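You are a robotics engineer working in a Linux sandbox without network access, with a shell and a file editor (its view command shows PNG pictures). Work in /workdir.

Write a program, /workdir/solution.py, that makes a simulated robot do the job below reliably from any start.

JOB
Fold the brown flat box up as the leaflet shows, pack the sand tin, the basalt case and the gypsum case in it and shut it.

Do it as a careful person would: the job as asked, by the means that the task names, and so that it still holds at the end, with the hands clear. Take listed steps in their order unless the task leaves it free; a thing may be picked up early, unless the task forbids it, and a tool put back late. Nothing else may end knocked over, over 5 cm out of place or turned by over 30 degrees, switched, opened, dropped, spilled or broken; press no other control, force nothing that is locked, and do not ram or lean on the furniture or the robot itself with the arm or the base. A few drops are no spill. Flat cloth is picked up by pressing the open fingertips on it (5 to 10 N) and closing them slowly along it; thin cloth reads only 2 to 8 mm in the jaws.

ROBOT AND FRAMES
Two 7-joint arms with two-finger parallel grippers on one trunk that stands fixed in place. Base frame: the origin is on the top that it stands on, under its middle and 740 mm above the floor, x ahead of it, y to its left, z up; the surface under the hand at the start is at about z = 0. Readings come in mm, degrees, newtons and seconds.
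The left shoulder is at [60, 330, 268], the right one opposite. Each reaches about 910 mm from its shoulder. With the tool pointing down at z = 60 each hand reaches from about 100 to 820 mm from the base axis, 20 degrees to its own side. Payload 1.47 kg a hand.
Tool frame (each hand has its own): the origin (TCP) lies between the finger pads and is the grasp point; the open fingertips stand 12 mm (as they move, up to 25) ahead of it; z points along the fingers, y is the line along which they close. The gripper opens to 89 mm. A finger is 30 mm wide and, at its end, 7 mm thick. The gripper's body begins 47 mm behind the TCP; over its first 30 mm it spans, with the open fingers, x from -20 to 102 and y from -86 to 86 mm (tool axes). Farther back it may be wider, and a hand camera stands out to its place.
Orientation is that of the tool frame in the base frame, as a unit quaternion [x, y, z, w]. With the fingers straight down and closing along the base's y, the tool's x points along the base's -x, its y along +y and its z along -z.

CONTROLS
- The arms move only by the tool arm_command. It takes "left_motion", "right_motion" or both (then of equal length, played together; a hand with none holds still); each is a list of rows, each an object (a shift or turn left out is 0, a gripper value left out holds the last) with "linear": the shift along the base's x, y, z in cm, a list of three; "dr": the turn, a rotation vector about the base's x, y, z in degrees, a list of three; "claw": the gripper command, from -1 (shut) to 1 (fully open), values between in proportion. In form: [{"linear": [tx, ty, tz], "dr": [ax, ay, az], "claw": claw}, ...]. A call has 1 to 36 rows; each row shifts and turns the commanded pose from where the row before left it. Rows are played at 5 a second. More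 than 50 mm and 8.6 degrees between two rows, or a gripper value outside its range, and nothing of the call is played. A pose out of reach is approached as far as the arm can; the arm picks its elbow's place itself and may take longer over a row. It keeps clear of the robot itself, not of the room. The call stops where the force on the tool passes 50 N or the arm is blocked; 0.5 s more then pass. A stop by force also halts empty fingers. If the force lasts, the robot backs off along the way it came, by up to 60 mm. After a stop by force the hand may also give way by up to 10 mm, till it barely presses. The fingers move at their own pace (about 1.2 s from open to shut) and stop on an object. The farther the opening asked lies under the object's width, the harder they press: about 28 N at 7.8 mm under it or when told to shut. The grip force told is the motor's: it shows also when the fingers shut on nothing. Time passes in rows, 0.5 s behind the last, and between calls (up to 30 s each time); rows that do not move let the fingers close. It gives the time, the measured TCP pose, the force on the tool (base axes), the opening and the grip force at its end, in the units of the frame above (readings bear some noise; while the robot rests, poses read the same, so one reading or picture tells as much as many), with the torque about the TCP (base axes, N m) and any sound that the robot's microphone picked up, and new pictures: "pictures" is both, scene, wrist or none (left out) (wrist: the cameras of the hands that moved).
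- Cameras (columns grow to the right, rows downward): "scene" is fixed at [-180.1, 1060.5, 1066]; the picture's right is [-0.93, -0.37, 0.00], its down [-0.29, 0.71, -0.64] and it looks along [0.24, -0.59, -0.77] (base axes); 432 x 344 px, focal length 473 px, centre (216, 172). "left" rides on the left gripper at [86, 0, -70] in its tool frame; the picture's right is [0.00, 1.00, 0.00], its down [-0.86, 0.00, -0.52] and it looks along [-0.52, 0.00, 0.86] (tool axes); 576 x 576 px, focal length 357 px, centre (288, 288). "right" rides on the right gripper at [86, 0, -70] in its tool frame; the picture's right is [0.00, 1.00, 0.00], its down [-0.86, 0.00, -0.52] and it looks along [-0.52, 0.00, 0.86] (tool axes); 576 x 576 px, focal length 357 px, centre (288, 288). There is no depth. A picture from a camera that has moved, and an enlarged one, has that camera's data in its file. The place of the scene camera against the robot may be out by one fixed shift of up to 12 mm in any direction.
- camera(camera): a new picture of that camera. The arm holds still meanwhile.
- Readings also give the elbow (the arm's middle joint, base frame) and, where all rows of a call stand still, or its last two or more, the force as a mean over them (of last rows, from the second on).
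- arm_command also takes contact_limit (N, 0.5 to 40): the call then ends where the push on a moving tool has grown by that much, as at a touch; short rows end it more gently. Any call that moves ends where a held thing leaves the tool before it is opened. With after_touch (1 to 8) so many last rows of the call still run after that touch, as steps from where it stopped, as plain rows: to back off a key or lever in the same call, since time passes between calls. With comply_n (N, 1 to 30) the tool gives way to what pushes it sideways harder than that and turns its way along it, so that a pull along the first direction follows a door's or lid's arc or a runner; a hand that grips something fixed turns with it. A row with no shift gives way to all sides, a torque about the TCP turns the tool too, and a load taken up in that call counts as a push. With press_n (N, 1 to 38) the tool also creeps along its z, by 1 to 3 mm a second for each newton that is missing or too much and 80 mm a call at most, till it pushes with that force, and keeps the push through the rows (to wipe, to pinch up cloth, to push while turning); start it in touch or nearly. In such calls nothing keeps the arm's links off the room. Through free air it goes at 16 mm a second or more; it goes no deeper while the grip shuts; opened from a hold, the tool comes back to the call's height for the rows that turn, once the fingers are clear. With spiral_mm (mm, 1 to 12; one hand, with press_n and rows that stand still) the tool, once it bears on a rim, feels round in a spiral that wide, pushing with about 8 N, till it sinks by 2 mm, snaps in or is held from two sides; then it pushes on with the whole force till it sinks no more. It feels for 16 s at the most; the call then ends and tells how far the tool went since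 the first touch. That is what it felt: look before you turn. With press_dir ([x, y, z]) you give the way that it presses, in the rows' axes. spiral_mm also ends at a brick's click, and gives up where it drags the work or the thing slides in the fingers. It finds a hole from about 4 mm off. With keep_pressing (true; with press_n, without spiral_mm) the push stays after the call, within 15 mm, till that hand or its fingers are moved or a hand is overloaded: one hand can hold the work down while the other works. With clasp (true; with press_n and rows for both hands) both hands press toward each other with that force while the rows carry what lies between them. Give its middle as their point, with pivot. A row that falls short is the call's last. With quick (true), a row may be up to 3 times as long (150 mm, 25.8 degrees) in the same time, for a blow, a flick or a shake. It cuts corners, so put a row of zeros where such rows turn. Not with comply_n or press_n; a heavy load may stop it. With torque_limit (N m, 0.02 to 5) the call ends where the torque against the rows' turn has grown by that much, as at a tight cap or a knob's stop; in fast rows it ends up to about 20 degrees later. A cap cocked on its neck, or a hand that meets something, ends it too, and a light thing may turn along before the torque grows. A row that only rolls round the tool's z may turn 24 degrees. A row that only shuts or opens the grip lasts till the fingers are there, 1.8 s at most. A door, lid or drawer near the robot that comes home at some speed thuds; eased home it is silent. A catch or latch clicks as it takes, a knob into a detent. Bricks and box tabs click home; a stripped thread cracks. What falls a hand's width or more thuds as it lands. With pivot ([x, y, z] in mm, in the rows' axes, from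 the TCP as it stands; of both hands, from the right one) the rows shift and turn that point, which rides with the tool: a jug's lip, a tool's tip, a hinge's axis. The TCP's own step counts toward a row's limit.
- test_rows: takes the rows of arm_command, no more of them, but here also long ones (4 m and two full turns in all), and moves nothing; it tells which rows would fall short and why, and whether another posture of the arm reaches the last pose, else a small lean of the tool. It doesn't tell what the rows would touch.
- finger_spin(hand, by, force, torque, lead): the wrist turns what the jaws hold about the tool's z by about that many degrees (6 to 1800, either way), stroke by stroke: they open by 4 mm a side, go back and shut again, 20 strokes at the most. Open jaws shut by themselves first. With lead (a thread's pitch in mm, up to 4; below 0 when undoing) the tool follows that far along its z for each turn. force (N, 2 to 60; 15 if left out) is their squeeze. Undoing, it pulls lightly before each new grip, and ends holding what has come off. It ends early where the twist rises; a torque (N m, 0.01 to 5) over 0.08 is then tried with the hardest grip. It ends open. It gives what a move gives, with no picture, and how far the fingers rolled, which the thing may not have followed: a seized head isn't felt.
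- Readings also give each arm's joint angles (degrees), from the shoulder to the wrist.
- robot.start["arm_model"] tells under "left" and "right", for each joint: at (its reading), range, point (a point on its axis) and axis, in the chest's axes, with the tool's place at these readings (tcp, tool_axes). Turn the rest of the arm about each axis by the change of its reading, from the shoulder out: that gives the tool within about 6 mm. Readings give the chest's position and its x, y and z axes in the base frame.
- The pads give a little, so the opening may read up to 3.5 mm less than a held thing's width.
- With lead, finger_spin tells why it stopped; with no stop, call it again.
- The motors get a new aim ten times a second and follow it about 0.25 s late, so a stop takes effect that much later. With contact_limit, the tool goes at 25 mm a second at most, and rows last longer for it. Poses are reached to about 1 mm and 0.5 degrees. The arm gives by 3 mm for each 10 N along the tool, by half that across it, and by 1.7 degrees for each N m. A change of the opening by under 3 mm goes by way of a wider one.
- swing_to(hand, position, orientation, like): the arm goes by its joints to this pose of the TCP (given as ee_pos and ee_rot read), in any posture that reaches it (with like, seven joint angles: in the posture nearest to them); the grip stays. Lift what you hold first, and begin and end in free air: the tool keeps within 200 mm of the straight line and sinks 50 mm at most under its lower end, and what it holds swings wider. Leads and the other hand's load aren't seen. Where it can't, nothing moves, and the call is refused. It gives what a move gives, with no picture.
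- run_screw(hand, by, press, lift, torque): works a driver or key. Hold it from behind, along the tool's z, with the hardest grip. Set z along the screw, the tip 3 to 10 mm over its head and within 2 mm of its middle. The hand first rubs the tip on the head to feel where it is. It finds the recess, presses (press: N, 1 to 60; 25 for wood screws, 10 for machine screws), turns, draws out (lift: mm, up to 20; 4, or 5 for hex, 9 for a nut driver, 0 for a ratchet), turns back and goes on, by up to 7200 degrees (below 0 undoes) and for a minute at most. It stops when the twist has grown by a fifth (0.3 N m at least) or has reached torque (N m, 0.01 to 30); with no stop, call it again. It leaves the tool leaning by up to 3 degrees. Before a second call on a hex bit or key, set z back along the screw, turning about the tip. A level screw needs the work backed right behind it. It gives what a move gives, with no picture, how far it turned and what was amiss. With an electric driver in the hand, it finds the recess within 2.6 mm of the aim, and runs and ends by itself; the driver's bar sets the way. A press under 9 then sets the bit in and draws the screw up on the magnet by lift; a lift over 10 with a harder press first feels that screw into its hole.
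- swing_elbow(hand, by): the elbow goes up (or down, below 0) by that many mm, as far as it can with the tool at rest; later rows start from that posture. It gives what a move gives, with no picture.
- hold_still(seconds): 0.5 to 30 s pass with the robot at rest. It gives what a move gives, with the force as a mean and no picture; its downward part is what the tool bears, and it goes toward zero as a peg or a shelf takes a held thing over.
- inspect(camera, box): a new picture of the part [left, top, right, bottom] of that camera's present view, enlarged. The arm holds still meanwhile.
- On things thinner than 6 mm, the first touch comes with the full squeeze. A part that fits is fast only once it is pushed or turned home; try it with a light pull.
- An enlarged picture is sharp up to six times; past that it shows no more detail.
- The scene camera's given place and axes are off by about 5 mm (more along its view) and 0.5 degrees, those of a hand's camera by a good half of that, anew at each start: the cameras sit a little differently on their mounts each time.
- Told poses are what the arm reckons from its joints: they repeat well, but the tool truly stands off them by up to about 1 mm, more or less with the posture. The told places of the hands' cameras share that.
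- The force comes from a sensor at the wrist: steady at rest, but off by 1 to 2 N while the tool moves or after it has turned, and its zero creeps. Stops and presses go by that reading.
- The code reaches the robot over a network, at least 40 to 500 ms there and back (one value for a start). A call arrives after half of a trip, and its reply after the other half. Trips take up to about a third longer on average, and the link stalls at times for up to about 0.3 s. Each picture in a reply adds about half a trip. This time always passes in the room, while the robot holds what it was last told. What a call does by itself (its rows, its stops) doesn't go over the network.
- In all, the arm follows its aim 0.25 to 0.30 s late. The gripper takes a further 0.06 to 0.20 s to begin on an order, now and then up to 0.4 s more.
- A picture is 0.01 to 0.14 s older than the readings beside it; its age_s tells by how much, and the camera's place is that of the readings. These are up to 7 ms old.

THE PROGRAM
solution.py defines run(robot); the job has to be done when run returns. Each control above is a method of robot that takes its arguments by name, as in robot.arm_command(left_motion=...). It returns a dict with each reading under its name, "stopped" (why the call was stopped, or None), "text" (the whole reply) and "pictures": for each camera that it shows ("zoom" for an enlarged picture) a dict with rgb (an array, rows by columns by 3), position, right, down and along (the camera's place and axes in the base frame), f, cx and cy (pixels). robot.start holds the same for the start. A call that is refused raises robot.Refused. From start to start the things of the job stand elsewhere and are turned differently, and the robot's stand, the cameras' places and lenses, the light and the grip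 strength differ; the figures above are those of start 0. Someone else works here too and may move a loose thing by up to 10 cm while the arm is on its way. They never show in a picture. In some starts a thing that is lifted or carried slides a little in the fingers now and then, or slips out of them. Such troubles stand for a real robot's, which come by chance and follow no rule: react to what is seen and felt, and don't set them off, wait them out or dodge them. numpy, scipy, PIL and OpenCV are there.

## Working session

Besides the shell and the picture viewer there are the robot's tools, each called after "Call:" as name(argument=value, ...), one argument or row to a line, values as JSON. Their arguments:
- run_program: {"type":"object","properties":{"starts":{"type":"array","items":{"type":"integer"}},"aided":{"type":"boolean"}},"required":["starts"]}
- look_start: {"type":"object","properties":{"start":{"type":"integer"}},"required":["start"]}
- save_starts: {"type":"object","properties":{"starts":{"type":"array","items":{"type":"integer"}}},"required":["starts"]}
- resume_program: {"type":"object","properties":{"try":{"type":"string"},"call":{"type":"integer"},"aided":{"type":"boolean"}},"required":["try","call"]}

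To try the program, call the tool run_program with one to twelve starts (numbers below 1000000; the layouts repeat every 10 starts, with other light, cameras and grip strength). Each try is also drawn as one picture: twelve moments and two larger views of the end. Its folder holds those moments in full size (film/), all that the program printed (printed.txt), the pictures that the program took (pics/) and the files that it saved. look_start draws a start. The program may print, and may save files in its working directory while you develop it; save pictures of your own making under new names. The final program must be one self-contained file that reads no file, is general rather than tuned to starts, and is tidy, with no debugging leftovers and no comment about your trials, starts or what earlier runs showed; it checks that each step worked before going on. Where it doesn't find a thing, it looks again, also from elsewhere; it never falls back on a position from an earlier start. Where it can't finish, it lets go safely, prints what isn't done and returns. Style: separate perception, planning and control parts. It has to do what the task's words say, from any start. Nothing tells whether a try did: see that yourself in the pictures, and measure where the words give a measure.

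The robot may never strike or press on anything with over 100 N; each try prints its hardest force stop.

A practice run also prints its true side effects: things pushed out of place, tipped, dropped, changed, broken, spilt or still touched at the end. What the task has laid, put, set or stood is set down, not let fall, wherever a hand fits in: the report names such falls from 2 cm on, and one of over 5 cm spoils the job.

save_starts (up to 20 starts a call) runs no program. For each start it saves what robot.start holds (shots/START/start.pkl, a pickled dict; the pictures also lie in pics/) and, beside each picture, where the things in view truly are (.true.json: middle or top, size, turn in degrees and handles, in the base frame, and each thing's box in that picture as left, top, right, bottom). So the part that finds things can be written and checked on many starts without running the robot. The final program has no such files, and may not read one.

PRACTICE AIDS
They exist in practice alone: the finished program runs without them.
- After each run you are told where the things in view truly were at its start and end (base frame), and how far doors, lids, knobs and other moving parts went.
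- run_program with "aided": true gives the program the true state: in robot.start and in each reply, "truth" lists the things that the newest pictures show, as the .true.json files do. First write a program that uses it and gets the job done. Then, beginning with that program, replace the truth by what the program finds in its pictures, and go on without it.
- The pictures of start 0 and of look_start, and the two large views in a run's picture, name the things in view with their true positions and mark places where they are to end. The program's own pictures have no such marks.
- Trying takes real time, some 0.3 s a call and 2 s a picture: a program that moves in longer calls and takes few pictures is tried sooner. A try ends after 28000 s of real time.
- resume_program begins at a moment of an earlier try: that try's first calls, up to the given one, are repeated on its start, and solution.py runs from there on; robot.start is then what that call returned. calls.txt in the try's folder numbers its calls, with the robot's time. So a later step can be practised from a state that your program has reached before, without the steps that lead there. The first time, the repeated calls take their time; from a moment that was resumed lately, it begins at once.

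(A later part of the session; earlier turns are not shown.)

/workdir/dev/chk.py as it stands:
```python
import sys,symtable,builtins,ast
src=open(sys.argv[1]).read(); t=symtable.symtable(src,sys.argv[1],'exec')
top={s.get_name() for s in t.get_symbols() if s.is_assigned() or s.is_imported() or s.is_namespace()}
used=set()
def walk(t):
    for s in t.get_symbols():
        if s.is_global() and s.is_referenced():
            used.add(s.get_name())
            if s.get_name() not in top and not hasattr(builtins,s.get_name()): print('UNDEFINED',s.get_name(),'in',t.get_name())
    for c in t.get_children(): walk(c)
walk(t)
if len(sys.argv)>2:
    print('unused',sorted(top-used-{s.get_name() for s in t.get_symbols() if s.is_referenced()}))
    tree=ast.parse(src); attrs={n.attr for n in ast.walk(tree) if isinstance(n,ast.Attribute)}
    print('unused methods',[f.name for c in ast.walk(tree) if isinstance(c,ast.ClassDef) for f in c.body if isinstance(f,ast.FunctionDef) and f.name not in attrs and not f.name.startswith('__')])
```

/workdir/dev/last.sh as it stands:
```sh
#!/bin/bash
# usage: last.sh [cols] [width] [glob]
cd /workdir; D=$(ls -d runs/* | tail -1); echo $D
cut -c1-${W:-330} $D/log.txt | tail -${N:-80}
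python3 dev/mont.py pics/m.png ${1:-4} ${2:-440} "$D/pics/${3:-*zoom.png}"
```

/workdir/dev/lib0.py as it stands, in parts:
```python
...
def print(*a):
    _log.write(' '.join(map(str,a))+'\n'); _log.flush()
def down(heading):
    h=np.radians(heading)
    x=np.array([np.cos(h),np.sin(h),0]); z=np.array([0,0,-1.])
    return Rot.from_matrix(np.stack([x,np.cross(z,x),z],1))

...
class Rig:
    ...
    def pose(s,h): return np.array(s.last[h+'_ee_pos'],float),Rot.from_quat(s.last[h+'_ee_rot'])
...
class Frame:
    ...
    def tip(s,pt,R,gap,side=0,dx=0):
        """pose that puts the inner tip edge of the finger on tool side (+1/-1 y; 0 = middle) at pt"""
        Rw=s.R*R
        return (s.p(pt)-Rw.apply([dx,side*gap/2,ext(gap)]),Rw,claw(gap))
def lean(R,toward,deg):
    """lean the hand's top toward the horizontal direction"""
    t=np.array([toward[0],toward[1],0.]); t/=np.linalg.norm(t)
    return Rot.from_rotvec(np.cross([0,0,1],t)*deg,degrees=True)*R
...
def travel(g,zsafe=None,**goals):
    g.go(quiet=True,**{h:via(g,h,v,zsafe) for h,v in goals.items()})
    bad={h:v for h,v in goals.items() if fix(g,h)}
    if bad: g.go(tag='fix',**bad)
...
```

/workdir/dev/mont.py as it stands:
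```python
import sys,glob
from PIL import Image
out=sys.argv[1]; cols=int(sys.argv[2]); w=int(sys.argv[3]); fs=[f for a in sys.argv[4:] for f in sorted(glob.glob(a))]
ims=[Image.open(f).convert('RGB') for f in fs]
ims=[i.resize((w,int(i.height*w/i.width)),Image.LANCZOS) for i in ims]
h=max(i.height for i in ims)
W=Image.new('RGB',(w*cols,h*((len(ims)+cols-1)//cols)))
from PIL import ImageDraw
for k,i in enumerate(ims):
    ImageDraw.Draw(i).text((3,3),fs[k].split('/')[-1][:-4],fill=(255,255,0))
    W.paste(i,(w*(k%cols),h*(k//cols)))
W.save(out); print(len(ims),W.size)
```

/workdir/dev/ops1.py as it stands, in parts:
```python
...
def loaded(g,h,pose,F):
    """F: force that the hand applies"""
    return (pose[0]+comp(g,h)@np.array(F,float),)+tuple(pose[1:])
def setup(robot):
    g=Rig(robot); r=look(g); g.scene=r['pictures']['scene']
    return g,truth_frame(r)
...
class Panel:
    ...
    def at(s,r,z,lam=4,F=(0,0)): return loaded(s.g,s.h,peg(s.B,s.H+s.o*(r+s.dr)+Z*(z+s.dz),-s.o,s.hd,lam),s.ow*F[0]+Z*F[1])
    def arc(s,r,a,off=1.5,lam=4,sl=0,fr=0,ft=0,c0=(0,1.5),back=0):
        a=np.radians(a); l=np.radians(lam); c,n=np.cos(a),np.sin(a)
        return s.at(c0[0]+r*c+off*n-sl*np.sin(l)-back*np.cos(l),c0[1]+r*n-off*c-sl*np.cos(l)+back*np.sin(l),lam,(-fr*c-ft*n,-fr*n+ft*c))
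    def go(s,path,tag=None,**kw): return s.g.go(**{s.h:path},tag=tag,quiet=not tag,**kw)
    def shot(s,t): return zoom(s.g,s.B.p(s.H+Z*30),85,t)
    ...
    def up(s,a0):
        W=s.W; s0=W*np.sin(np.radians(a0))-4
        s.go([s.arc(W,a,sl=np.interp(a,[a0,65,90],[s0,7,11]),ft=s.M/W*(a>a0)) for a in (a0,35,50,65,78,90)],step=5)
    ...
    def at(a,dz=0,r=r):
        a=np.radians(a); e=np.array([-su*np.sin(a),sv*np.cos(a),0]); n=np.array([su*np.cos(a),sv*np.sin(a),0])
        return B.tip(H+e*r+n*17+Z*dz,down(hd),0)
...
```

View /workdir/pics/m.png

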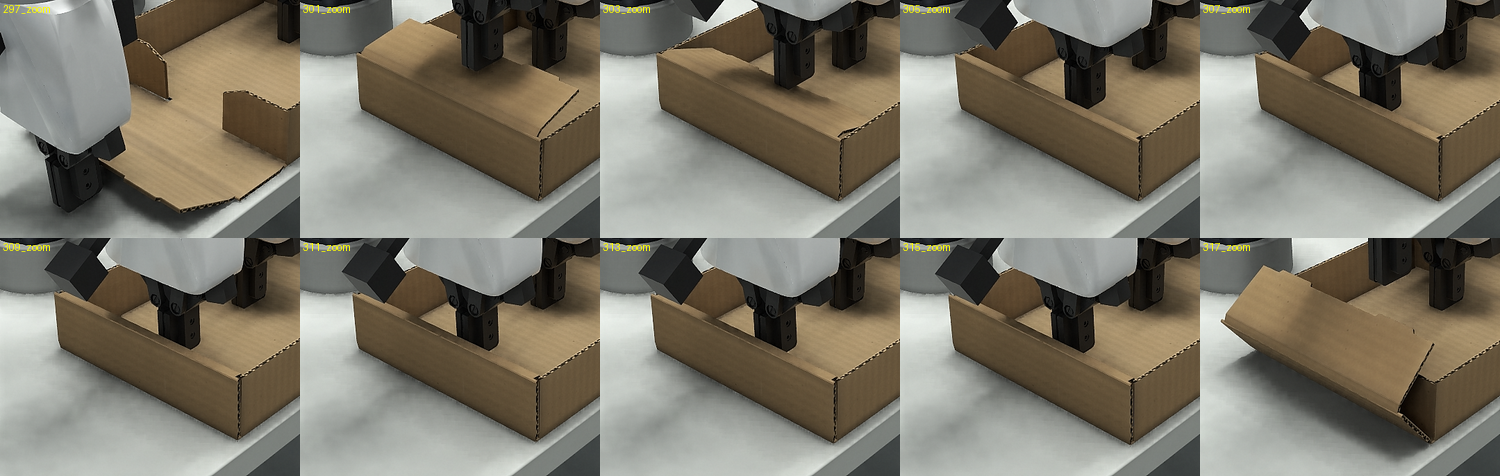

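```bash
cd /workdir && cat runs/032_start51/log.txt | cut -c1-260; tail -45 runs/032_start51/calls.txt | cut -c1-200; ls runs/032_start51 runs/032_start51/pics
```

```text
LOOK  LBE=88.5 LFE=89.6 LS=82.4 RBE=89.6 RFE=87.7 RS=80.2 box=([213,14,2.0],-1,0)
[489] fix l p=[187.8,76.5,29.9] e=[-0.9,0.2,-0.5] F=[-0.7,0.3,0.3] g=0.0
[493] hold l p=[187.8,76.2,26.9] e=[2.4,-8.7,12.5] F=[-3.2,-1.2,33.3] g=0.0
[500] nudge r p=[317.6,-56.8,62.4] e=[1.8,0.5,-0.2] F=[3.3,0.7,0.6] g=0.0
LOOK  RS=87.9 box=([212,17,1.0],-1,0)
[509] nudge r p=[106.3,-60.5,62.0] e=[-1.9,-0.7,-0.8] F=[-4.2,1.0,-1.1] g=0.0
LOOK  LS=88.8 box=([214,17,1.0],-1,0)
dz -0.06 dr -1.63
[523] lift r p=[222.1,-176.5,63.7] e=[0.0,-1.4,2.0] F=[-0.4,-10.4,7.6] g=0.0
ZOOM rest IW=14.5 WT=5.3 box=([214,18,1.0],0,0)
[541] roll r p=[222.4,-44.8,89.2] e=[0.7,0.2,1.1] F=[-0.3,-0.6,1.3] g=0.0
ZOOM 165 FW=90.5 IW=34.8 RFE=90.1 WT=43.2 box=([214,18,1.0],0,0)
[544] roll r p=[222.4,-31.7,68.3] e=[0.7,2.1,3.1] F=[1.5,1.2,3.6] g=0.0
ZOOM 200 WT=75.0 box=([214,18,1.0],0,0)
[547] roll r p=[222.6,-42.1,52.1] e=[1.7,3.1,3.9] F=[-0.3,3.9,5.0] g=0.0
ZOOM 230 FW=88.5 IW=48.1 LS=90.0 RS=90.0 WT=97.5 box=([214,18,1.0],0,0)
[550] roll r p=[222.3,-47.7,48.1] e=[1.6,7.0,6.0] F=[-1.2,11.1,5.0] g=0.0
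ZOOM 250 IW=61.3 box=([214,18,1.0],0,0)
[551] roll r p=[222.6,-49.1,48.3] e=[1.9,10.8,7.8] F=[-1.5,16.3,6.0] g=0.0
ZOOM 260 box=([214,17,1.0],0,0)
[553] roll r p=[222.6,-51.1,48.2] e=[1.9,12.5,8.2] F=[-2.9,18.9,4.9] g=0.0
ZOOM 267 box=([215,15,1.0],0,0)
[554] roll r p=[223.1,-53.7,48.8] e=[2.3,13.6,8.8] F=[-2.5,21.1,4.0] g=0.0
ZOOM 274 IW=63.3 WT=96.0 box=([215,13,1.0],-1,0)
[556] roll r p=[223.6,-56.9,50.0] e=[2.7,14.5,9.3] F=[-2.4,22.9,6.0] g=0.0
ZOOM 282 box=([215,10,1.0],-1,0)
ZOOM end FW=51.6 IW=35.3 LS=88.8 RFE=87.5 RS=87.9 WT=56.1 box=([215,11,1.0],-1,0)
222 476.1 s arm_command
223 478.3 s arm_command
224 479.7 s arm_command
225 482.1 s arm_command
226 484.9 s arm_command
227 485.1 s camera
228 486.2 s arm_command
229 488.1 s arm_command
230 489.1 s arm_command
231 490.4 s arm_command
232 492.8 s arm_command
233 496.5 s arm_command
234 499.9 s arm_command
235 501.8 s arm_command
236 502.0 s camera
237 504.9 s arm_command
238 508.6 s arm_command
239 510.5 s arm_command
240 510.7 s camera
241 514.6 s arm_command
242 515.9 s arm_command
243 517.5 s arm_command
244 520.3 s arm_command
245 523.3 s arm_command
246 526.6 s arm_command
247 526.8 s inspect
248 534.4 s arm_command
249 540.8 s arm_command
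250 541.0 s inspect
251 544.4 s arm_command
252 544.6 s inspect
253 547.3 s arm_command
254 547.5 s inspect
255 549.5 s arm_command
256 549.7 s inspect
257 551.2 s arm_command
258 551.4 s inspect
259 552.6 s arm_command
260 552.8 s inspect
261 554.0 s arm_command
262 554.2 s inspect
263 555.5 s arm_command
264 555.6 s inspect
265 558.7 s arm_command
266 558.9 s inspect
runs/032_start51:
calls.txt
film
film.png
log.txt
pics
printed.txt
solution.py

runs/032_start51/pics:
277_scene.json
277_scene.png
286_scene.json
286_scene.png
290_scene.json
290_scene.png
297_zoom.json
297_zoom.png
301_zoom.json
301_zoom.png
303_zoom.json
303_zoom.png
305_zoom.json
305_zoom.png
307_zoom.json
307_zoom.png
309_zoom.json
309_zoom.png
311_zoom.json
311_zoom.png
313_zoom.json
313_zoom.png
315_zoom.json
315_zoom.png
317_zoom.json
317_zoom.png
```

View /workdir/start0/pics/000_scene.png

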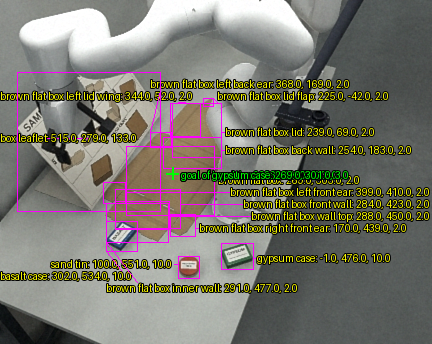

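```bash
cd /workdir && cat > dev/e9.py <<'E'
def run(robot):
    g,B=setup(robot)
    g.cmd['right']=(g.pose('right')[0]-np.array([1.7,3.1,3.9]),B.R*down(-90))
    P=Panel(g,'right',B,(10,-96.4),(0,-1),97,-90)
    c0=(-6.5,49)
    for aa,f in (((235,243),5),((250,),8),((255,),10),((260,),12),((265,),14),((270,),16),((270,),20)):
        P.go([P.arc(41,a,off=1.5,ft=f,c0=c0,lam=0,back=30) for a in aa],'roll',step=2); P.shot(aa[-1])
    P.go([P.at(-60,12,0),P.at(-60,80,0)],step=10); P.shot('end')
E
cat dev/lib0.py dev/ops1.py dev/e9.py > solution.py; python3 dev/chk.py solution.py
```

```text
(no output)
```

Call:
resume_program(
  try="032_start51",
  call=254,
  aided=true,
)

```text
start 51: the program ran to its end; ended at 564 s after 17 calls; force stops 0; side effects: post box is still touched; picture: runs/033_start51/film.png
truly, at the start (base frame, mm): brown flat box middle [97.0, 167.0, 2.0], turned 4.0 degrees; sand tin middle [22.0, -116.0, 10.0], turned -17.0 degrees; brown flat box inside top [97.0, 169.0, 3.0], turned 4.0 degrees; basalt case middle [232.0, -152.0, 10.0], turned 60.0 degrees; gypsum case middle [121.0, -150.0, 10.0], turned 87.0 degrees; brown flat box right side middle [213.0, 176.0, 2.0], turned to 0.0 degrees (shut 90.0, open 0.0); brown flat box right back ear middle [204.0, 295.0, 2.0], turned to 0.0 degrees (shut 90.0, open 0.0); brown flat box right front ear middle [221.0, 53.0, 2.0], turned to -0.0 degrees (shut 90.0, open 0.0); brown flat box right lid wing middle [185.0, 414.0, 2.0], turned to 0.0 degrees (shut 90.0, open 0.0); brown flat box back wall middle [88.0, 288.0, 2.0], turned to -0.0 degrees (shut 90.0, open 0.0); brown flat box inner wall middle [110.0, -7.0, 2.0], turned to 0.0 degrees (shut 90.0,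 open 0.0); brown flat box front wall middle [106.0, 47.0, 2.0], turned to -0.0 degrees (shut 90.0, open 0.0); brown flat box wall top middle [108.0, 19.0, 2.0], turned to -0.0 degrees (shut 90.0, open 0.0)
truly, at the end (base frame, mm): brown flat box middle [214.0, 12.0, 1.0], turned -1.0 degrees; sand tin middle [-100.0, -180.0, 10.0], turned 75.0 degrees; brown flat box inside top [214.0, 14.0, 3.0], turned -1.0 degrees; brown flat box left back ear middle [151.0, 107.0, 26.0], turned to 88.4 degrees (shut 90.0, open 0.0); brown flat box back wall middle [216.0, 133.0, 2.0], turned to 0.3 degrees (shut 90.0, open 0.0); brown flat box inner wall middle [212.0, -92.0, 58.0], turned to 40.2 degrees (shut 90.0, open 0.0); brown flat box left side middle [122.0, 14.0, 26.0], turned to 88.8 degrees (shut 90.0, open 0.0); brown flat box right back ear middle [281.0, 105.0, 26.0], turned to 89.5 degrees (shut 90.0, open 0.0); brown flat box wall top middle [212.0, -113.0, 43.0], turned to 56.5 degrees (shut 90.0, open 0.0); brown flat box right front ear middle [276.0, -83.0, 27.0], turned to 88.1 degrees (shut 90.0, open 0.0); brown flat box front wall middle [212.0, -99.0, 21.0], turned to 51.6 degrees (shut 90.0, open 0.0); brown flat box right side middle [307.0, 11.0, 26.0], turned to 87.9 degrees (shut 90.0, open 0.0); brown flat box lid middle [218.0, 249.0, 2.0], turned to -0.2 degrees (shut 90.0, open 0.0); brown flat box left lid wing middle [113.0, 254.0, 2.0], turned to 0.2 degrees (shut 90.0, open 0.0); brown flat box right lid wing middle [324.0, 250.0, 2.0], turned to 0.3 degrees (shut 90.0, open 0.0); brown flat box lid flap middle [220.0, 360.0, 2.0], turned to 0.2 degrees (shut 90.0, open 0.0)
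truly, parts that move: brown flat box right side turns from 90 (shut) to 0 (open) degrees: 0 at the start, 0 to 91.9 on the way, 87.9 at the end; brown flat box right back ear turns from 90 (shut) to 0 (open) degrees: 0 at the start, 0 to 89.6 on the way, 89.5 at the end; brown flat box right front ear turns from 90 (shut) to 0 (open) degrees: -0 at the start, -0 to 90.1 on the way, 88.1 at the end; brown flat box right lid wing turns from 90 (shut) to 0 (open) degrees: 0 at the start, 0 to 0.4 on the way, 0.3 at the end; brown flat box back wall turns from 90 (shut) to 0 (open) degrees: -0 at the start, -0 to 0.4 on the way, 0.3 at the end; brown flat box inner wall turns from 90 (shut) to 0 (open) degrees: 0 at the start, 0 to 76 on the way, 40.2 at the end; brown flat box front wall turns from 90 (shut) to 0 (open) degrees: -0 at the start, -0.1 to 90.5 on the way, 51.6 at the end; brown flat box wall top turns from 90 (shut) to 0 (open) degrees: -0 at the start, -0.1 to 97.5 on the way, 56.5 at the end
```

```bash
cd /workdir && bash dev/last.sh 4 360
```

```text
runs/033_start51
LOOK  FW=88.4 IW=48.3 LBE=88.4 LFE=89.5 LS=90.0 RBE=89.5 RFE=89.5 RS=90.0 WT=97.5 box=([214,18,1.0],0,0)
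[551] roll r p=[223.6,-38.0,38.1] e=[0.9,2.2,2.7] F=[0.4,3.1,1.9] g=0.0
ZOOM 243 IW=55.0 box=([214,18,1.0],0,0)
[553] roll r p=[223.3,-42.3,35.9] e=[1.2,4.5,3.7] F=[0.5,6.8,3.2] g=0.0
ZOOM 250 IW=61.4 box=([214,18,1.0],0,0)
[554] roll r p=[223.5,-43.1,36.2] e=[1.8,8.3,5.7] F=[-2.2,13.3,1.6] g=0.0
ZOOM 255 box=([214,18,1.0],0,0)
[556] roll r p=[223.3,-45.2,36.1] e=[1.9,10.7,6.9] F=[-1.1,17.2,3.6] g=0.0
ZOOM 260 IW=63.1 WT=96.1 box=([214,16,1.0],-1,0)
[558] roll r p=[223.1,-47.4,36.0] e=[2.0,13.1,7.6] F=[-3.4,19.5,4.6] g=0.0
ZOOM 265 box=([214,14,1.0],-1,0)
[559] roll r p=[223.5,-51.4,36.2] e=[2.7,13.5,8.1] F=[-2.4,23.1,2.0] g=0.0
ZOOM 270 IW=68.1 WT=92.6 box=([215,11,1.0],-1,0)
[561] roll r p=[223.5,-53.3,36.3] e=[3.4,13.8,9.3] F=[-1.5,20.2,6.2] g=0.0
ZOOM 270 IW=76.0 WT=87.2 box=([215,11,1.0],-1,0)
ZOOM end FW=51.6 IW=40.2 LS=88.8 RFE=88.1 RS=87.9 WT=56.5 box=([214,12,1.0],-1,0)
9 (1440, 858)
```

```bash
cd /workdir && cat > dev/e9.py <<'E'
def run(robot):
    g,B=setup(robot)
    P=Panel(g,'right',B,(0,-96.4),(0,-1),97,0)
    travel(g,70,right=P.at(108,6))
    P.up(9)
    def jaw(v,z,gap,F=(0,0)): return loaded(g,'right',B.tip([0,v-gap/2,z],down(0),gap),B.R.apply([0,F[0],F[1]]))
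    P.go([jaw(-87,87,0,(3,-1)),jaw(-75,80,0,(2,-2)),jaw(-68,74,0,(2,-3)),jaw(-62,64,0,(0,-3)),jaw(-62,57,0,(0,-3))],'roll',step=2.5); P.shot(175)
    P.go([jaw(-62,57,k,(0,-3)) for k in np.linspace(0,46,12)],'open',step=2.5); P.shot('open')
    P.go([jaw(-62,40,46,(-1,-4)),jaw(-64,25,42,(-3,-4)),jaw(-66,20,38,(-3,-3)),jaw(-68,16,34,(-2,-2)),jaw(-70,12,30,(0,-1))],'down',step=2.5); P.shot('down')
    for k in (26,22,18,14,10,0):
        P.go([jaw(-98+max(k,10) if k else -93,10,k)],'pinch',step=2.5,pad=1); print(g.last['right_grasp_force']); P.shot(k)
    P.go([jaw(-78,10,30)],pad=3); P.shot('open')
    P.go([jaw(-78,70,30)],step=10); P.shot('end')
E
cat dev/lib0.py dev/ops1.py dev/e9.py > solution.py; python3 dev/chk.py solution.py
```

```text
(no output)
```

Call:
resume_program(
  try="032_start51",
  call=247,
  aided=true,
)

```text
start 51: the program ran to its end; ended at 567 s after 25 calls; force stops 0; side effects: post box is still touched; picture: runs/034_start51/film.png
truly, at the start (base frame, mm): brown flat box middle [97.0, 167.0, 2.0], turned 4.0 degrees; sand tin middle [22.0, -116.0, 10.0], turned -17.0 degrees; brown flat box inside top [97.0, 169.0, 3.0], turned 4.0 degrees; basalt case middle [232.0, -152.0, 10.0], turned 60.0 degrees; gypsum case middle [121.0, -150.0, 10.0], turned 87.0 degrees; brown flat box right side middle [213.0, 176.0, 2.0], turned to 0.0 degrees (shut 90.0, open 0.0); brown flat box right back ear middle [204.0, 295.0, 2.0], turned to 0.0 degrees (shut 90.0, open 0.0); brown flat box right front ear middle [221.0, 53.0, 2.0], turned to -0.0 degrees (shut 90.0, open 0.0); brown flat box right lid wing middle [185.0, 414.0, 2.0], turned to 0.0 degrees (shut 90.0, open 0.0); brown flat box back wall middle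 [88.0, 288.0, 2.0], turned to -0.0 degrees (shut 90.0, open 0.0); brown flat box inner wall middle [110.0, -7.0, 2.0], turned to 0.0 degrees (shut 90.0, open 0.0); brown flat box front wall middle [106.0, 47.0, 2.0], turned to -0.0 degrees (shut 90.0, open 0.0); brown flat box wall top middle [108.0, 19.0, 2.0], turned to -0.0 degrees (shut 90.0, open 0.0)
truly, at the end (base frame, mm): brown flat box middle [214.0, 20.0, 1.0], turned 0.0 degrees; sand tin middle [-100.0, -180.0, 10.0], turned 75.0 degrees; brown flat box inside top [214.0, 22.0, 3.0], turned 0.0 degrees; brown flat box left back ear middle [149.0, 114.0, 26.0], turned to 88.4 degrees (shut 90.0, open 0.0); brown flat box back wall middle [215.0, 141.0, 2.0], turned to 0.4 degrees (shut 90.0, open 0.0); brown flat box left side middle [122.0, 20.0, 26.0], turned to 88.7 degrees (shut 90.0, open 0.0); brown flat box right front ear middle [277.0, -75.0, 27.0], turned to 87.7 degrees (shut 90.0, open 0.0); brown flat box left front ear middle [151.0, -73.0, 26.0], turned to 89.5 degrees (shut 90.0, open 0.0); brown flat box right back ear middle [280.0, 113.0, 26.0], turned to 89.5 degrees (shut 90.0, open 0.0); brown flat box front wall middle [214.0, -101.0, 2.0], turned to 0.9 degrees (shut 90.0, open 0.0); brown flat box wall top middle [214.0, -128.0, 3.0], turned to 3.9 degrees (shut 90.0, open 0.0); brown flat box inner wall middle [214.0, -154.0, 10.0], turned to 13.2 degrees (shut 90.0, open 0.0); brown flat box right side middle [307.0, 20.0, 26.0], turned to 87.8 degrees (shut 90.0, open 0.0); brown flat box lid middle [215.0, 256.0, 2.0], turned to -0.4 degrees (shut 90.0, open 0.0); brown flat box left lid wing middle [109.0, 260.0, 2.0], turned to 0.2 degrees (shut 90.0, open 0.0); brown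 flat box right lid wing middle [321.0, 259.0, 2.0], turned to 0.3 degrees (shut 90.0, open 0.0)
truly, parts that move: brown flat box right side turns from 90 (shut) to 0 (open) degrees: 0 at the start, 0 to 91.9 on the way, 87.8 at the end; brown flat box right back ear turns from 90 (shut) to 0 (open) degrees: 0 at the start, 0 to 89.6 on the way, 89.5 at the end; brown flat box right front ear turns from 90 (shut) to 0 (open) degrees: -0 at the start, -0 to 87.7 on the way, 87.7 at the end; brown flat box right lid wing turns from 90 (shut) to 0 (open) degrees: 0 at the start, 0 to 0.4 on the way, 0.3 at the end; brown flat box back wall turns from 90 (shut) to 0 (open) degrees: -0 at the start, -0 to 0.4 on the way, 0.4 at the end; brown flat box inner wall turns from 90 (shut) to 0 (open) degrees: 0 at the start, 0 to 35.2 on the way, 13.2 at the end; brown flat box front wall turns from 90 (shut) to 0 (open) degrees: -0 at the start, -0.1 to 0.9 on the way, 0.9 at the end; brown flat box wall top turns from 90 (shut) to 0 (open) degrees: -0 at the start, -0.1 to 18.4 on the way, 3.9 at the end
```

```bash
cd /workdir && bash dev/last.sh 4 360
```

```text
runs/034_start51
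LOOK  IW=14.5 LBE=88.4 LFE=89.6 LS=88.8 RBE=89.5 RFE=87.7 RS=87.8 WT=5.3 box=([214,18,1.0],0,0)
[545] roll r p=[214.1,-45.6,80.4] e=[0.5,-1.0,0.4] F=[0.6,0.8,-0.9] g=0.0
ZOOM 175 IW=13.2 WT=3.9 box=([214,20,1.0],0,0)
[548] open r p=[213.9,-68.3,79.2] e=[0.1,-0.6,0.1] F=[0.4,1.0,-1.0] g=45.6
ZOOM open box=([214,20,1.0],0,0)
[553] down r p=[214.1,-69.0,36.6] e=[0.2,-1.8,0.1] F=[0.5,0.9,-0.7] g=30.3
ZOOM down box=([214,20,1.0],0,0)
[555] pinch r p=[214.9,-68.4,35.8] e=[0.9,-1.4,0.7] F=[0.5,1.0,-0.9] g=26.5
0.1
ZOOM 26 box=([214,20,1.0],0,0)
[556] pinch r p=[213.8,-70.6,35.6] e=[-0.2,-1.6,0.4] F=[0.5,1.1,-0.9] g=22.4
0.1
ZOOM 22 box=([214,20,1.0],0,0)
[558] pinch r p=[214.5,-72.2,35.7] e=[0.5,-1.2,0.5] F=[0.3,1.1,-0.8] g=18.4
0.0
ZOOM 18 box=([214,20,1.0],0,0)
[559] pinch r p=[214.8,-74.0,35.7] e=[0.8,-1.0,0.6] F=[0.8,1.2,-0.9] g=14.3
0.1
ZOOM 14 box=([214,20,1.0],0,0)
[560] pinch r p=[213.9,-76.7,35.5] e=[-0.1,-1.7,0.5] F=[0.5,1.0,-1.0] g=10.5
0.1
ZOOM 10 box=([214,20,1.0],0,0)
[562] pinch r p=[214.3,-76.7,34.8] e=[0.3,-1.7,0.4] F=[1.0,0.8,-1.1] g=0.0
17.5
ZOOM 0 box=([214,20,1.0],0,0)
ZOOM open box=([214,20,1.0],0,0)
ZOOM end box=([214,20,1.0],0,0)
12 (1440, 858)
```

```bash
cd /workdir && cat > dev/e9.py <<'E'
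def run(robot):
    g,B=setup(robot)
    P=Panel(g,'right',B,(0,-96.4),(0,-1),97,-90)
    P.go([P.at(108,6),P.at(100,2,20)],step=4)
    P.go([P.arc(96,a,lam=l,sl=s,ft=3*(a>10)) for a,l,s in ((10,20,15),(22,20,16),(35,20,16),(50,20,16))],'up',step=4); P.shot(50)
    P.go([P.arc(96,a,lam=l,sl=s,ft=3) for a,l,s in ((65,14,15),(78,7,14),(90,0,13))],'up',step=5); P.shot(90)
    def jaw(v,z,gap,F=(0,0),hd=0): return loaded(g,'right',B.tip([0,v-gap/2,z],down(hd),gap),B.R.apply([0,F[0],F[1]]))
    P.go([jaw(-95,85,0,(3,-1),-90),jaw(-84,79,0,(2,-2),-90),jaw(-77,73,0,(2,-3),-90),jaw(-70,63,0,(0,-3),-90),jaw(-66,54,0,(0,-3),-90)],'roll',step=2.5); P.shot(175)
    P.go([jaw(-62,54,0,(0,-3),0)],'turn',turn=5); P.shot('turn')
    P.go([jaw(-62,54,k,(0,-3)) for k in np.linspace(0,46,12)],'open',step=2.5); P.shot('open')
    P.go([jaw(-62,40,46,(-1,-4)),jaw(-64,25,42,(-3,-4)),jaw(-66,20,38,(-3,-3)),jaw(-68,16,34,(-2,-2)),jaw(-70,12,30,(0,-1))],'down',step=2.5); P.shot('down')
    for k in (24,20,16,10,0):
        P.go([jaw(-98+max(k,10) if k else -93,10,k)],'pinch',step=2.5,pad=1); print(g.last['right_grasp_force']); P.shot(k)
    P.go([jaw(-78,10,30)],pad=3); P.shot('open')
    P.go([jaw(-78,70,30)],step=10); P.shot('end')
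E
cat dev/lib0.py dev/ops1.py dev/e9.py > solution.py; python3 dev/chk.py solution.py
```

```text
(no output)
```

Call:
resume_program(
  try="032_start51",
  call=247,
  aided=true,
)

```text
start 51: the program ran to its end; ended at 571 s after 28 calls; force stops 1, the hardest at 50 N; side effects: post box is still touched; picture: runs/035_start51/film.png
truly, at the start (base frame, mm): brown flat box middle [97.0, 167.0, 2.0], turned 4.0 degrees; sand tin middle [22.0, -116.0, 10.0], turned -17.0 degrees; brown flat box inside top [97.0, 169.0, 3.0], turned 4.0 degrees; basalt case middle [232.0, -152.0, 10.0], turned 60.0 degrees; gypsum case middle [121.0, -150.0, 10.0], turned 87.0 degrees; brown flat box right side middle [213.0, 176.0, 2.0], turned to 0.0 degrees (shut 90.0, open 0.0); brown flat box right back ear middle [204.0, 295.0, 2.0], turned to 0.0 degrees (shut 90.0, open 0.0); brown flat box right front ear middle [221.0, 53.0, 2.0], turned to -0.0 degrees (shut 90.0, open 0.0); brown flat box right lid wing middle [185.0, 414.0, 2.0], turned to 0.0 degrees (shut 90.0, open 0.0); brown flat box back wall middle [88.0, 288.0, 2.0], turned to -0.0 degrees (shut 90.0, open 0.0); brown flat box inner wall middle [110.0, -7.0, 2.0], turned to 0.0 degrees (shut 90.0, open 0.0); brown flat box front wall middle [106.0, 47.0, 2.0], turned to -0.0 degrees (shut 90.0, open 0.0); brown flat box wall top middle [108.0, 19.0, 2.0], turned to -0.0 degrees (shut 90.0, open 0.0)
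truly, at the end (base frame, mm): brown flat box middle [213.0, 5.0, 2.0], turned 0.0 degrees; sand tin middle [-100.0, -180.0, 10.0], turned 75.0 degrees; brown flat box inside top [213.0, 6.0, 3.0], turned 0.0 degrees; brown flat box inner wall middle [212.0, -101.0, 59.0], turned to 39.9 degrees (shut 90.0, open 0.0); brown flat box left back ear middle [148.0, 99.0, 26.0], turned to 88.1 degrees (shut 90.0, open 0.0); brown flat box back wall middle [214.0, 125.0, 2.0], turned to 0.1 degrees (shut 90.0, open 0.0); brown flat box wall top middle [212.0, -121.0, 42.0], turned to 55.1 degrees (shut 90.0, open 0.0); brown flat box front wall middle [212.0, -107.0, 20.0], turned to 50.8 degrees (shut 90.0, open 0.0); brown flat box right front ear middle [275.0, -90.0, 27.0], turned to 88.1 degrees (shut 90.0, open 0.0); brown flat box right back ear middle [279.0, 98.0, 26.0], turned to 89.2 degrees (shut 90.0, open 0.0); brown flat box left side middle [121.0, 5.0, 26.0], turned to 88.7 degrees (shut 90.0, open 0.0); brown flat box left front ear middle [149.0, -88.0, 26.0], turned to 89.3 degrees (shut 90.0, open 0.0); brown flat box right side middle [305.0, 4.0, 26.0], turned to 87.9 degrees (shut 90.0, open 0.0); brown flat box lid middle [215.0, 241.0, 2.0], turned to -0.1 degrees (shut 90.0, open 0.0); brown flat box left lid wing middle [109.0, 245.0, 2.0], turned to 0.2 degrees (shut 90.0, open 0.0); brown flat box right lid wing middle [320.0, 243.0, 2.0], turned to 0.3 degrees (shut 90.0, open 0.0)
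truly, parts that move: brown flat box right side turns from 90 (shut) to 0 (open) degrees: 0 at the start, 0 to 90 on the way, 87.9 at the end; brown flat box right back ear turns from 90 (shut) to 0 (open) degrees: 0 at the start, 0 to 89.5 on the way, 89.2 at the end; brown flat box right front ear turns from 90 (shut) to 0 (open) degrees: -0 at the start, -0 to 90 on the way, 88.1 at the end; brown flat box right lid wing turns from 90 (shut) to 0 (open) degrees: 0 at the start, 0 to 0.4 on the way, 0.3 at the end; brown flat box back wall turns from 90 (shut) to 0 (open) degrees: -0 at the start, -0 to 0.7 on the way, 0.1 at the end; brown flat box inner wall turns from 90 (shut) to 0 (open) degrees: 0 at the start, 0 to 72.9 on the way, 39.9 at the end; brown flat box front wall turns from 90 (shut) to 0 (open) degrees: -0 at the start, -0 to 90.5 on the way, 50.8 at the end; brown flat box wall top turns from 90 (shut) to 0 (open) degrees: -0 at the start, -0 to 96.7 on the way, 55.1 at the end
```

```bash
cd /workdir && bash dev/last.sh 4 360
```

```text
runs/035_start51
LOOK  IW=14.5 LBE=88.4 LFE=89.6 LS=88.8 RBE=89.5 RFE=87.7 RS=87.8 WT=5.3 box=([214,18,1.0],0,0)
   NOTE ['right hand out of reach, approached as far as the arm can: row 5 (row 5: joint 4 at its end (1 is at the shoulder); short by 2.0 mm and 4.0 degrees)', 'stopped in row 5 (right hand): the force on the tool passed its limit at 50 N (the readings are from after the stop); the commanded pose is now the measured one']
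[535] up r p=[217.4,-162.6,79.7] e=[3.5,-5.4,2.1] F=[-0.2,-1.1,-1.0] g=0.0
ZOOM 50 FW=22.3 IW=30.3 WT=15.8 box=([214,19,3.0],0,1)
[539] up r p=[217.1,-99.5,111.8] e=[3.3,-5.5,2.7] F=[0.7,-1.0,-0.9] g=0.0
ZOOM 90 FW=62.8 IW=25.7 WT=13.2 box=([214,29,2.0],0,0)
[545] roll r p=[218.9,-51.8,82.5] e=[5.2,-3.1,5.4] F=[-0.6,1.3,4.5] g=0.0
ZOOM 175 FW=90.5 IW=35.8 RFE=90.0 WT=48.7 box=([214,29,2.0],0,0)
[550] turn r p=[219.7,-47.6,82.1] e=[6.0,-2.8,5.0] F=[3.3,1.6,3.9] g=0.0
ZOOM turn FW=87.1 IW=32.3 WT=54.6 box=([213,29,2.0],0,0)
[553] open r p=[219.2,-70.8,81.6] e=[5.4,-3.0,5.5] F=[1.5,1.8,4.0] g=45.9
ZOOM open IW=30.3 box=([213,29,2.0],0,0)
[558] down r p=[219.1,-71.2,41.2] e=[5.2,-3.9,4.7] F=[-0.2,1.6,2.4] g=30.9
ZOOM down FW=88.4 IW=51.6 LS=90.0 RS=90.0 WT=96.4 box=([213,13,2.0],0,0)
[560] pinch r p=[219.3,-72.8,39.3] e=[5.3,-4.8,4.2] F=[0.4,-0.3,2.7] g=25.8
4.1
ZOOM 24 IW=58.3 box=([213,13,2.0],0,0)
[561] pinch r p=[219.4,-74.2,38.8] e=[5.4,-4.2,3.6] F=[0.5,0.7,2.1] g=23.5
8.0
ZOOM 20 IW=61.7 box=([213,13,2.0],0,0)
[563] pinch r p=[219.1,-76.0,38.9] e=[5.1,-4.0,3.8] F=[0.6,3.5,0.7] g=22.8
14.0
ZOOM 16 IW=64.6 WT=95.0 box=([213,12,2.0],0,0)
[565] pinch r p=[219.3,-78.7,38.8] e=[5.3,-3.7,3.8] F=[0.8,3.2,2.5] g=21.1
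19.7
ZOOM 10 IW=71.9 WT=90.0 box=([213,10,2.0],0,0)
[566] pinch r p=[219.3,-78.9,38.8] e=[5.3,-3.9,4.4] F=[0.7,3.6,1.1] g=21.1
20.0
ZOOM 0 box=([213,10,2.0],0,0)
ZOOM open IW=67.9 WT=88.7 box=([213,10,2.0],0,0)
ZOOM end FW=50.8 IW=39.9 LS=88.7 RFE=88.1 RS=87.9 WT=55.1 box=([213,5,2.0],0,0)
14 (1440, 1144)
```

```bash
cd /workdir && for r in 030 031; do echo == $r; cut -c1-200 runs/${r}_start51/log.txt; sed -n '/^def run/,$p' runs/${r}_start51/solution.py; done
```

```text
== 030
LOOK  FW=91.2 IW=35.1 LBE=88.4 LFE=97.1 LS=82.3 RBE=89.5 RFE=95.1 RS=80.1 WT=13.2 box=([215,15,1.0],-1,0)
[525] hold l p=[185.9,77.8,26.9] e=[2.9,-6.6,10.1] F=[-1.1,-0.6,24.7] g=0.0
[532] roll r p=[224.1,-33.0,64.8] e=[0.4,-0.3,-0.4] F=[0.8,-0.4,-0.6] g=0.0
ZOOM 200 FW=80.2 IW=17.9 LFE=89.6 RFE=88.1 WT=2.5 box=([212,90,2.0],0,0)
[535] roll r p=[223.2,-43.8,51.5] e=[0.3,0.5,3.3] F=[-1.8,-4.4,11.1] g=0.0
ZOOM 230 FW=68.4 IW=20.5 WT=4.7 box=([212,90,2.0],0,0)
[538] roll r p=[222.6,-53.7,41.8] e=[-0.1,0.0,-0.3] F=[0.7,0.4,-1.0] g=0.0
ZOOM 250 FW=63.7 box=([212,90,2.0],0,0)
[539] roll r p=[223.0,-58.9,40.1] e=[0.4,0.1,-0.5] F=[0.7,0.8,-1.2] g=0.0
ZOOM 260 FW=61.3 box=([212,90,2.0],0,0)
[540] roll r p=[222.6,-62.2,40.4] e=[-0.0,0.5,0.3] F=[1.0,0.5,-1.0] g=0.0
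ZOOM 267 FW=59.7 box=([212,90,2.0],0,0)
[542] roll r p=[223.0,-66.5,39.5] e=[0.3,-0.1,-0.6] F=[0.6,0.5,-0.8] g=0.0
ZOOM 274 FW=57.5 box=([212,90,2.0],0,0)
[543] roll r p=[223.6,-70.3,40.7] e=[0.8,0.3,-0.1] F=[0.4,0.6,-0.5] g=0.0
ZOOM 282 FW=55.2 WT=3.4 box=([212,90,2.0],0,0)
ZOOM end FW=73.8 IW=17.8 box=([212,90,2.0],0,0)
def run(robot):
    g,B=setup(robot)
    g.go(left=(g.pose('left')[0]+Z*25,None),quiet=True); g.sync('left')
    hold(g,'left',B.tip([-30,62,3],down(90),0),26,z=0)
    P=Panel(g,'right',B,(10,-96.4),(0,-1),97,-90)
    c0=(-3.5,51)
    P.go([P.arc(r,a,off=4,ft=5,c0=c0,lam=0,back=b) for r,a,b in ((38,145,0),(42,155,2),(42,165,10),(42,175,20),(33,185,30),(33,200,30))],'roll',step=2.5); P.shot(200)
    for aa in ((215,230),(240,250),(260,),(267,),(274,),(282,)):
        P.go([P.arc(33,a,off=4,ft=9,c0=c0,lam=0,back=30) for a in aa],'roll',step=2.5); P.shot(aa[-1])
    P.go([P.at(-60,18,0),P.at(-60,80,0)],step=10); P.shot('end')
== 031
LOOK  FW=91.2 IW=35.1 LBE=88.4 LS=82.3 RBE=89.5 RFE=95.1 RS=80.1 WT=13.2 box=([215,15,1.0],-1,0)
[524] roll r p=[224.0,-31.3,78.0] e=[0.3,1.4,12.8] F=[-7.0,-12.0,36.3] g=0.0
ZOOM 200 FW=93.7 IW=46.4 LFE=121.0 RFE=116.6 RS=81.6 WT=42.1 box=([215,15,1.0],-1,0)
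   NOTE ['stopped in row 5 (right hand): the force on the tool passed its limit at 55 N (the readings are from after the stop); the commanded pose is now the measured one']
[526] roll r p=[223.6,-30.8,78.3] e=[0.6,13.4,30.1] F=[-0.2,0.3,3.1] g=0.0
ZOOM 230 FW=92.0 IW=45.0 RFE=104.7 WT=45.4 box=([214,16,2.0],-1,0)
[532] roll r p=[224.4,-50.9,42.9] e=[1.4,2.7,0.9] F=[1.3,4.0,2.4] g=0.0
ZOOM 250 FW=89.2 IW=110.3 LS=86.8 RFE=89.5 RS=86.8 WT=49.6 box=([215,12,2.0],-1,0)
[534] roll r p=[223.2,-59.2,39.6] e=[0.6,-0.2,-0.9] F=[-0.8,2.6,0.0] g=0.0
ZOOM 260 WT=44.5 box=([213,-1,2.0],-2,0)
[536] roll r p=[224.0,-62.0,38.6] e=[1.4,0.7,-1.5] F=[-0.1,3.9,-0.8] g=0.0
ZOOM 267 IW=113.7 box=([214,-2,2.0],-2,0)
[537] roll r p=[223.2,-66.4,39.2] e=[0.5,-0.0,-0.9] F=[0.8,2.5,-0.2] g=0.0
ZOOM 274 LBE=82.6 WT=42.9 box=([213,-8,2.0],-3,0)
[539] roll r p=[224.4,-70.3,39.5] e=[1.6,0.3,-1.2] F=[0.3,3.9,-1.4] g=0.0
ZOOM 282 FW=87.6 IW=104.7 LBE=71.4 WT=39.1 box=([213,-19,2.0],-3,0)
ZOOM end FW=53.2 IW=65.3 RFE=88.1 WT=25.0 box=([213,-19,2.0],-3,0)
def run(robot):
    g,B=setup(robot)
    P=Panel(g,'right',B,(10,-96.4),(0,-1),97,-90)
    c0=(-3.5,51)
    P.go([P.arc(r,a,off=4,ft=5,c0=c0,lam=0,back=b) for r,a,b in ((38,145,0),(42,155,2),(42,165,10),(42,175,20),(33,185,30),(33,200,30))],'roll',step=2.5); P.shot(200)
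    for aa in ((215,230),(240,250),(260,),(267,),(274,),(282,)):
        P.go([P.arc(33,a,off=4,ft=9,c0=c0,lam=0,back=30) for a in aa],'roll',step=2.5); P.shot(aa[-1])
    P.go([P.at(-60,18,0),P.at(-60,80,0)],step=10); P.shot('end')
```

```bash
cd /workdir && tail -18 runs/035_start51/calls.txt | tr '\n' ';'; cat > dev/e9.py <<'E'
def run(robot):
    g,B=setup(robot)
    P=Panel(g,'right',B,(0,-96.4),(0,-1),97,0)
    def jaw(v,z,gap,lam=0,c=None):
        p=B.tip([6,v,z],lean(down(0),(0,-1),lam),gap)
        return (p[0],p[1],p[2] if c is None else c)
    P.go([jaw(-82.5,6,31)],'down',step=2); P.shot('down')
    P.go([jaw(-85,6,26),jaw(-86,6,24,0,-1)],'pinch',step=2,pad=3); P.shot('pinch')
    for lam in (4,8,12,16,8,0):
        P.go([jaw(-88,6.5,20,lam,-1)],'rock',step=2,turn=2); P.shot(lam)
    P.go([jaw(-90,6.5,30)],pad=3); P.shot('open')
    P.go([jaw(-90,70,30)],step=10); P.shot('end')
E
cat dev/lib0.py dev/ops1.py dev/e9.py > solution.py; python3 dev/chk.py solution.py
```

```text
258 553.4 s arm_command;259 553.6 s inspect;260 558.2 s arm_command;261 558.4 s inspect;262 559.6 s arm_command;263 559.9 s inspect;264 561.1 s arm_command;265 561.3 s inspect;266 563.1 s arm_command;267 563.3 s inspect;268 564.7 s arm_command;269 564.9 s inspect;270 566.2 s arm_command;271 566.4 s inspect;272 568.6 s arm_command;273 568.8 s inspect;274 570.9 s arm_command;275 571.0 s inspect;
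```

Call:
resume_program(
  try="035_start51",
  call=261,
  aided=true,
)

```text
start 51: the program ran to its end; ended at 578 s after 21 calls; force stops 1, the hardest at 50 N; side effects: post box is still touched; picture: runs/036_start51/film.png
truly, at the start (base frame, mm): brown flat box middle [97.0, 167.0, 2.0], turned 4.0 degrees; sand tin middle [22.0, -116.0, 10.0], turned -17.0 degrees; brown flat box inside top [97.0, 169.0, 3.0], turned 4.0 degrees; basalt case middle [232.0, -152.0, 10.0], turned 60.0 degrees; gypsum case middle [121.0, -150.0, 10.0], turned 87.0 degrees; brown flat box right side middle [213.0, 176.0, 2.0], turned to 0.0 degrees (shut 90.0, open 0.0); brown flat box right back ear middle [204.0, 295.0, 2.0], turned to 0.0 degrees (shut 90.0, open 0.0); brown flat box right front ear middle [221.0, 53.0, 2.0], turned to -0.0 degrees (shut 90.0, open 0.0); brown flat box right lid wing middle [185.0, 414.0, 2.0], turned to 0.0 degrees (shut 90.0, open 0.0); brown flat box back wall middle [88.0, 288.0, 2.0], turned to -0.0 degrees (shut 90.0, open 0.0); brown flat box inner wall middle [110.0, -7.0, 2.0], turned to 0.0 degrees (shut 90.0, open 0.0); brown flat box front wall middle [106.0, 47.0, 2.0], turned to -0.0 degrees (shut 90.0, open 0.0); brown flat box wall top middle [108.0, 19.0, 2.0], turned to -0.0 degrees (shut 90.0, open 0.0)
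truly, at the end (base frame, mm): brown flat box middle [212.0, 17.0, 2.0], turned 0.0 degrees; sand tin middle [-100.0, -180.0, 10.0], turned 75.0 degrees; brown flat box inside top [212.0, 19.0, 3.0], turned 0.0 degrees; brown flat box wall top middle [212.0, -76.0, 50.0], turned to 76.3 degrees (shut 90.0, open 0.0); brown flat box left back ear middle [147.0, 111.0, 26.0], turned to 88.1 degrees (shut 90.0, open 0.0); brown flat box inner wall middle [212.0, -73.0, 28.0], turned to 102.6 degrees (shut 90.0, open 0.0); brown flat box front wall middle [212.0, -80.0, 26.0], turned to 89.6 degrees (shut 90.0, open 0.0); brown flat box back wall middle [212.0, 138.0, 2.0], turned to 0.0 degrees (shut 90.0, open 0.0); brown flat box right front ear middle [275.0, -76.0, 26.0], turned to 89.6 degrees (shut 90.0, open 0.0); brown flat box left side middle [120.0, 17.0, 26.0], turned to 88.8 degrees (shut 90.0, open 0.0); brown flat box right back ear middle [277.0, 111.0, 26.0], turned to 89.2 degrees (shut 90.0, open 0.0); brown flat box left front ear middle [150.0, -76.0, 26.0], turned to 89.6 degrees (shut 90.0, open 0.0); brown flat box right side middle [304.0, 17.0, 26.0], turned to 88.8 degrees (shut 90.0, open 0.0); brown flat box lid middle [212.0, 253.0, 2.0], turned to -0.0 degrees (shut 90.0, open 0.0); brown flat box left lid wing middle [106.0, 256.0, 2.0], turned to 0.2 degrees (shut 90.0, open 0.0); brown flat box right lid wing middle [317.0, 257.0, 2.0], turned to 0.3 degrees (shut 90.0, open 0.0)
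truly, parts that move: brown flat box right side turns from 90 (shut) to 0 (open) degrees: 0 at the start, 0 to 90 on the way, 88.8 at the end; brown flat box right back ear turns from 90 (shut) to 0 (open) degrees: 0 at the start, 0 to 89.5 on the way, 89.2 at the end; brown flat box right front ear turns from 90 (shut) to 0 (open) degrees: -0 at the start, -0 to 90 on the way, 89.6 at the end; brown flat box right lid wing turns from 90 (shut) to 0 (open) degrees: 0 at the start, 0 to 0.4 on the way, 0.3 at the end; brown flat box back wall turns from 90 (shut) to 0 (open) degrees: -0 at the start, -0.9 to 0.7 on the way, 0 at the end; brown flat box inner wall turns from 90 (shut) to 0 (open) degrees: 0 at the start, 0 to 109.4 on the way, 102.6 at the end; brown flat box front wall turns from 90 (shut) to 0 (open) degrees: -0 at the start, -0 to 90.5 on the way, 89.6 at the end; brown flat box wall top turns from 90 (shut) to 0 (open) degrees: -0 at the start, -0 to 96.8 on the way, 76.3 at the end
```

```bash
cd /workdir && bash dev/last.sh 4 360
```

```text
runs/036_start51
LOOK  FW=88.4 IW=51.7 LBE=88.1 LFE=89.5 LS=90.0 RBE=89.2 RFE=89.5 RS=90.0 WT=96.4 box=([213,13,2.0],0,0)
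[561] down r p=[219.5,-70.0,30.3] e=[0.5,-0.5,-0.6] F=[1.3,2.0,1.2] g=30.9
ZOOM down IW=55.5 box=([213,13,2.0],0,0)
[563] pinch r p=[219.3,-74.3,30.2] e=[0.3,-1.3,-0.9] F=[2.1,-1.7,1.1] g=22.1
ZOOM pinch IW=82.2 LS=88.8 WT=82.8 box=([213,14,2.0],0,0)
[565] rock r p=[218.8,-78.5,29.7] e=[-0.2,-1.7,-1.9] F=[1.7,-1.5,-0.9] g=11.9
ZOOM 4 FW=89.7 IW=107.1 WT=70.0 box=([213,16,2.0],0,0)
[567] rock r p=[218.5,-80.0,29.9] e=[-0.5,-1.5,-1.5] F=[2.4,1.6,-1.1] g=13.3
ZOOM 8 box=([212,15,2.0],0,0)
[568] rock r p=[218.6,-80.0,30.3] e=[-0.4,0.2,-0.8] F=[-0.7,0.3,2.8] g=15.6
ZOOM 12 IW=104.4 WT=68.3 box=([212,15,2.0],0,0)
[570] rock r p=[219.4,-81.7,30.4] e=[0.4,0.2,-0.3] F=[0.3,4.3,3.3] g=18.4
ZOOM 16 IW=101.3 RS=88.8 box=([213,14,2.0],0,0)
[571] rock r p=[218.7,-79.8,30.3] e=[-0.3,-1.3,-1.1] F=[1.0,-0.8,-0.9] g=13.9
ZOOM 8 IW=106.9 WT=70.1 box=([212,15,2.0],0,0)
[573] rock r p=[219.2,-76.4,30.3] e=[0.2,-1.4,-1.4] F=[1.1,-4.0,-1.0] g=9.5
ZOOM 0 IW=109.0 box=([212,17,2.0],0,0)
ZOOM open IW=103.3 WT=75.5 box=([212,17,2.0],0,0)
ZOOM end box=([212,17,2.0],0,0)
11 (1440, 858)
```

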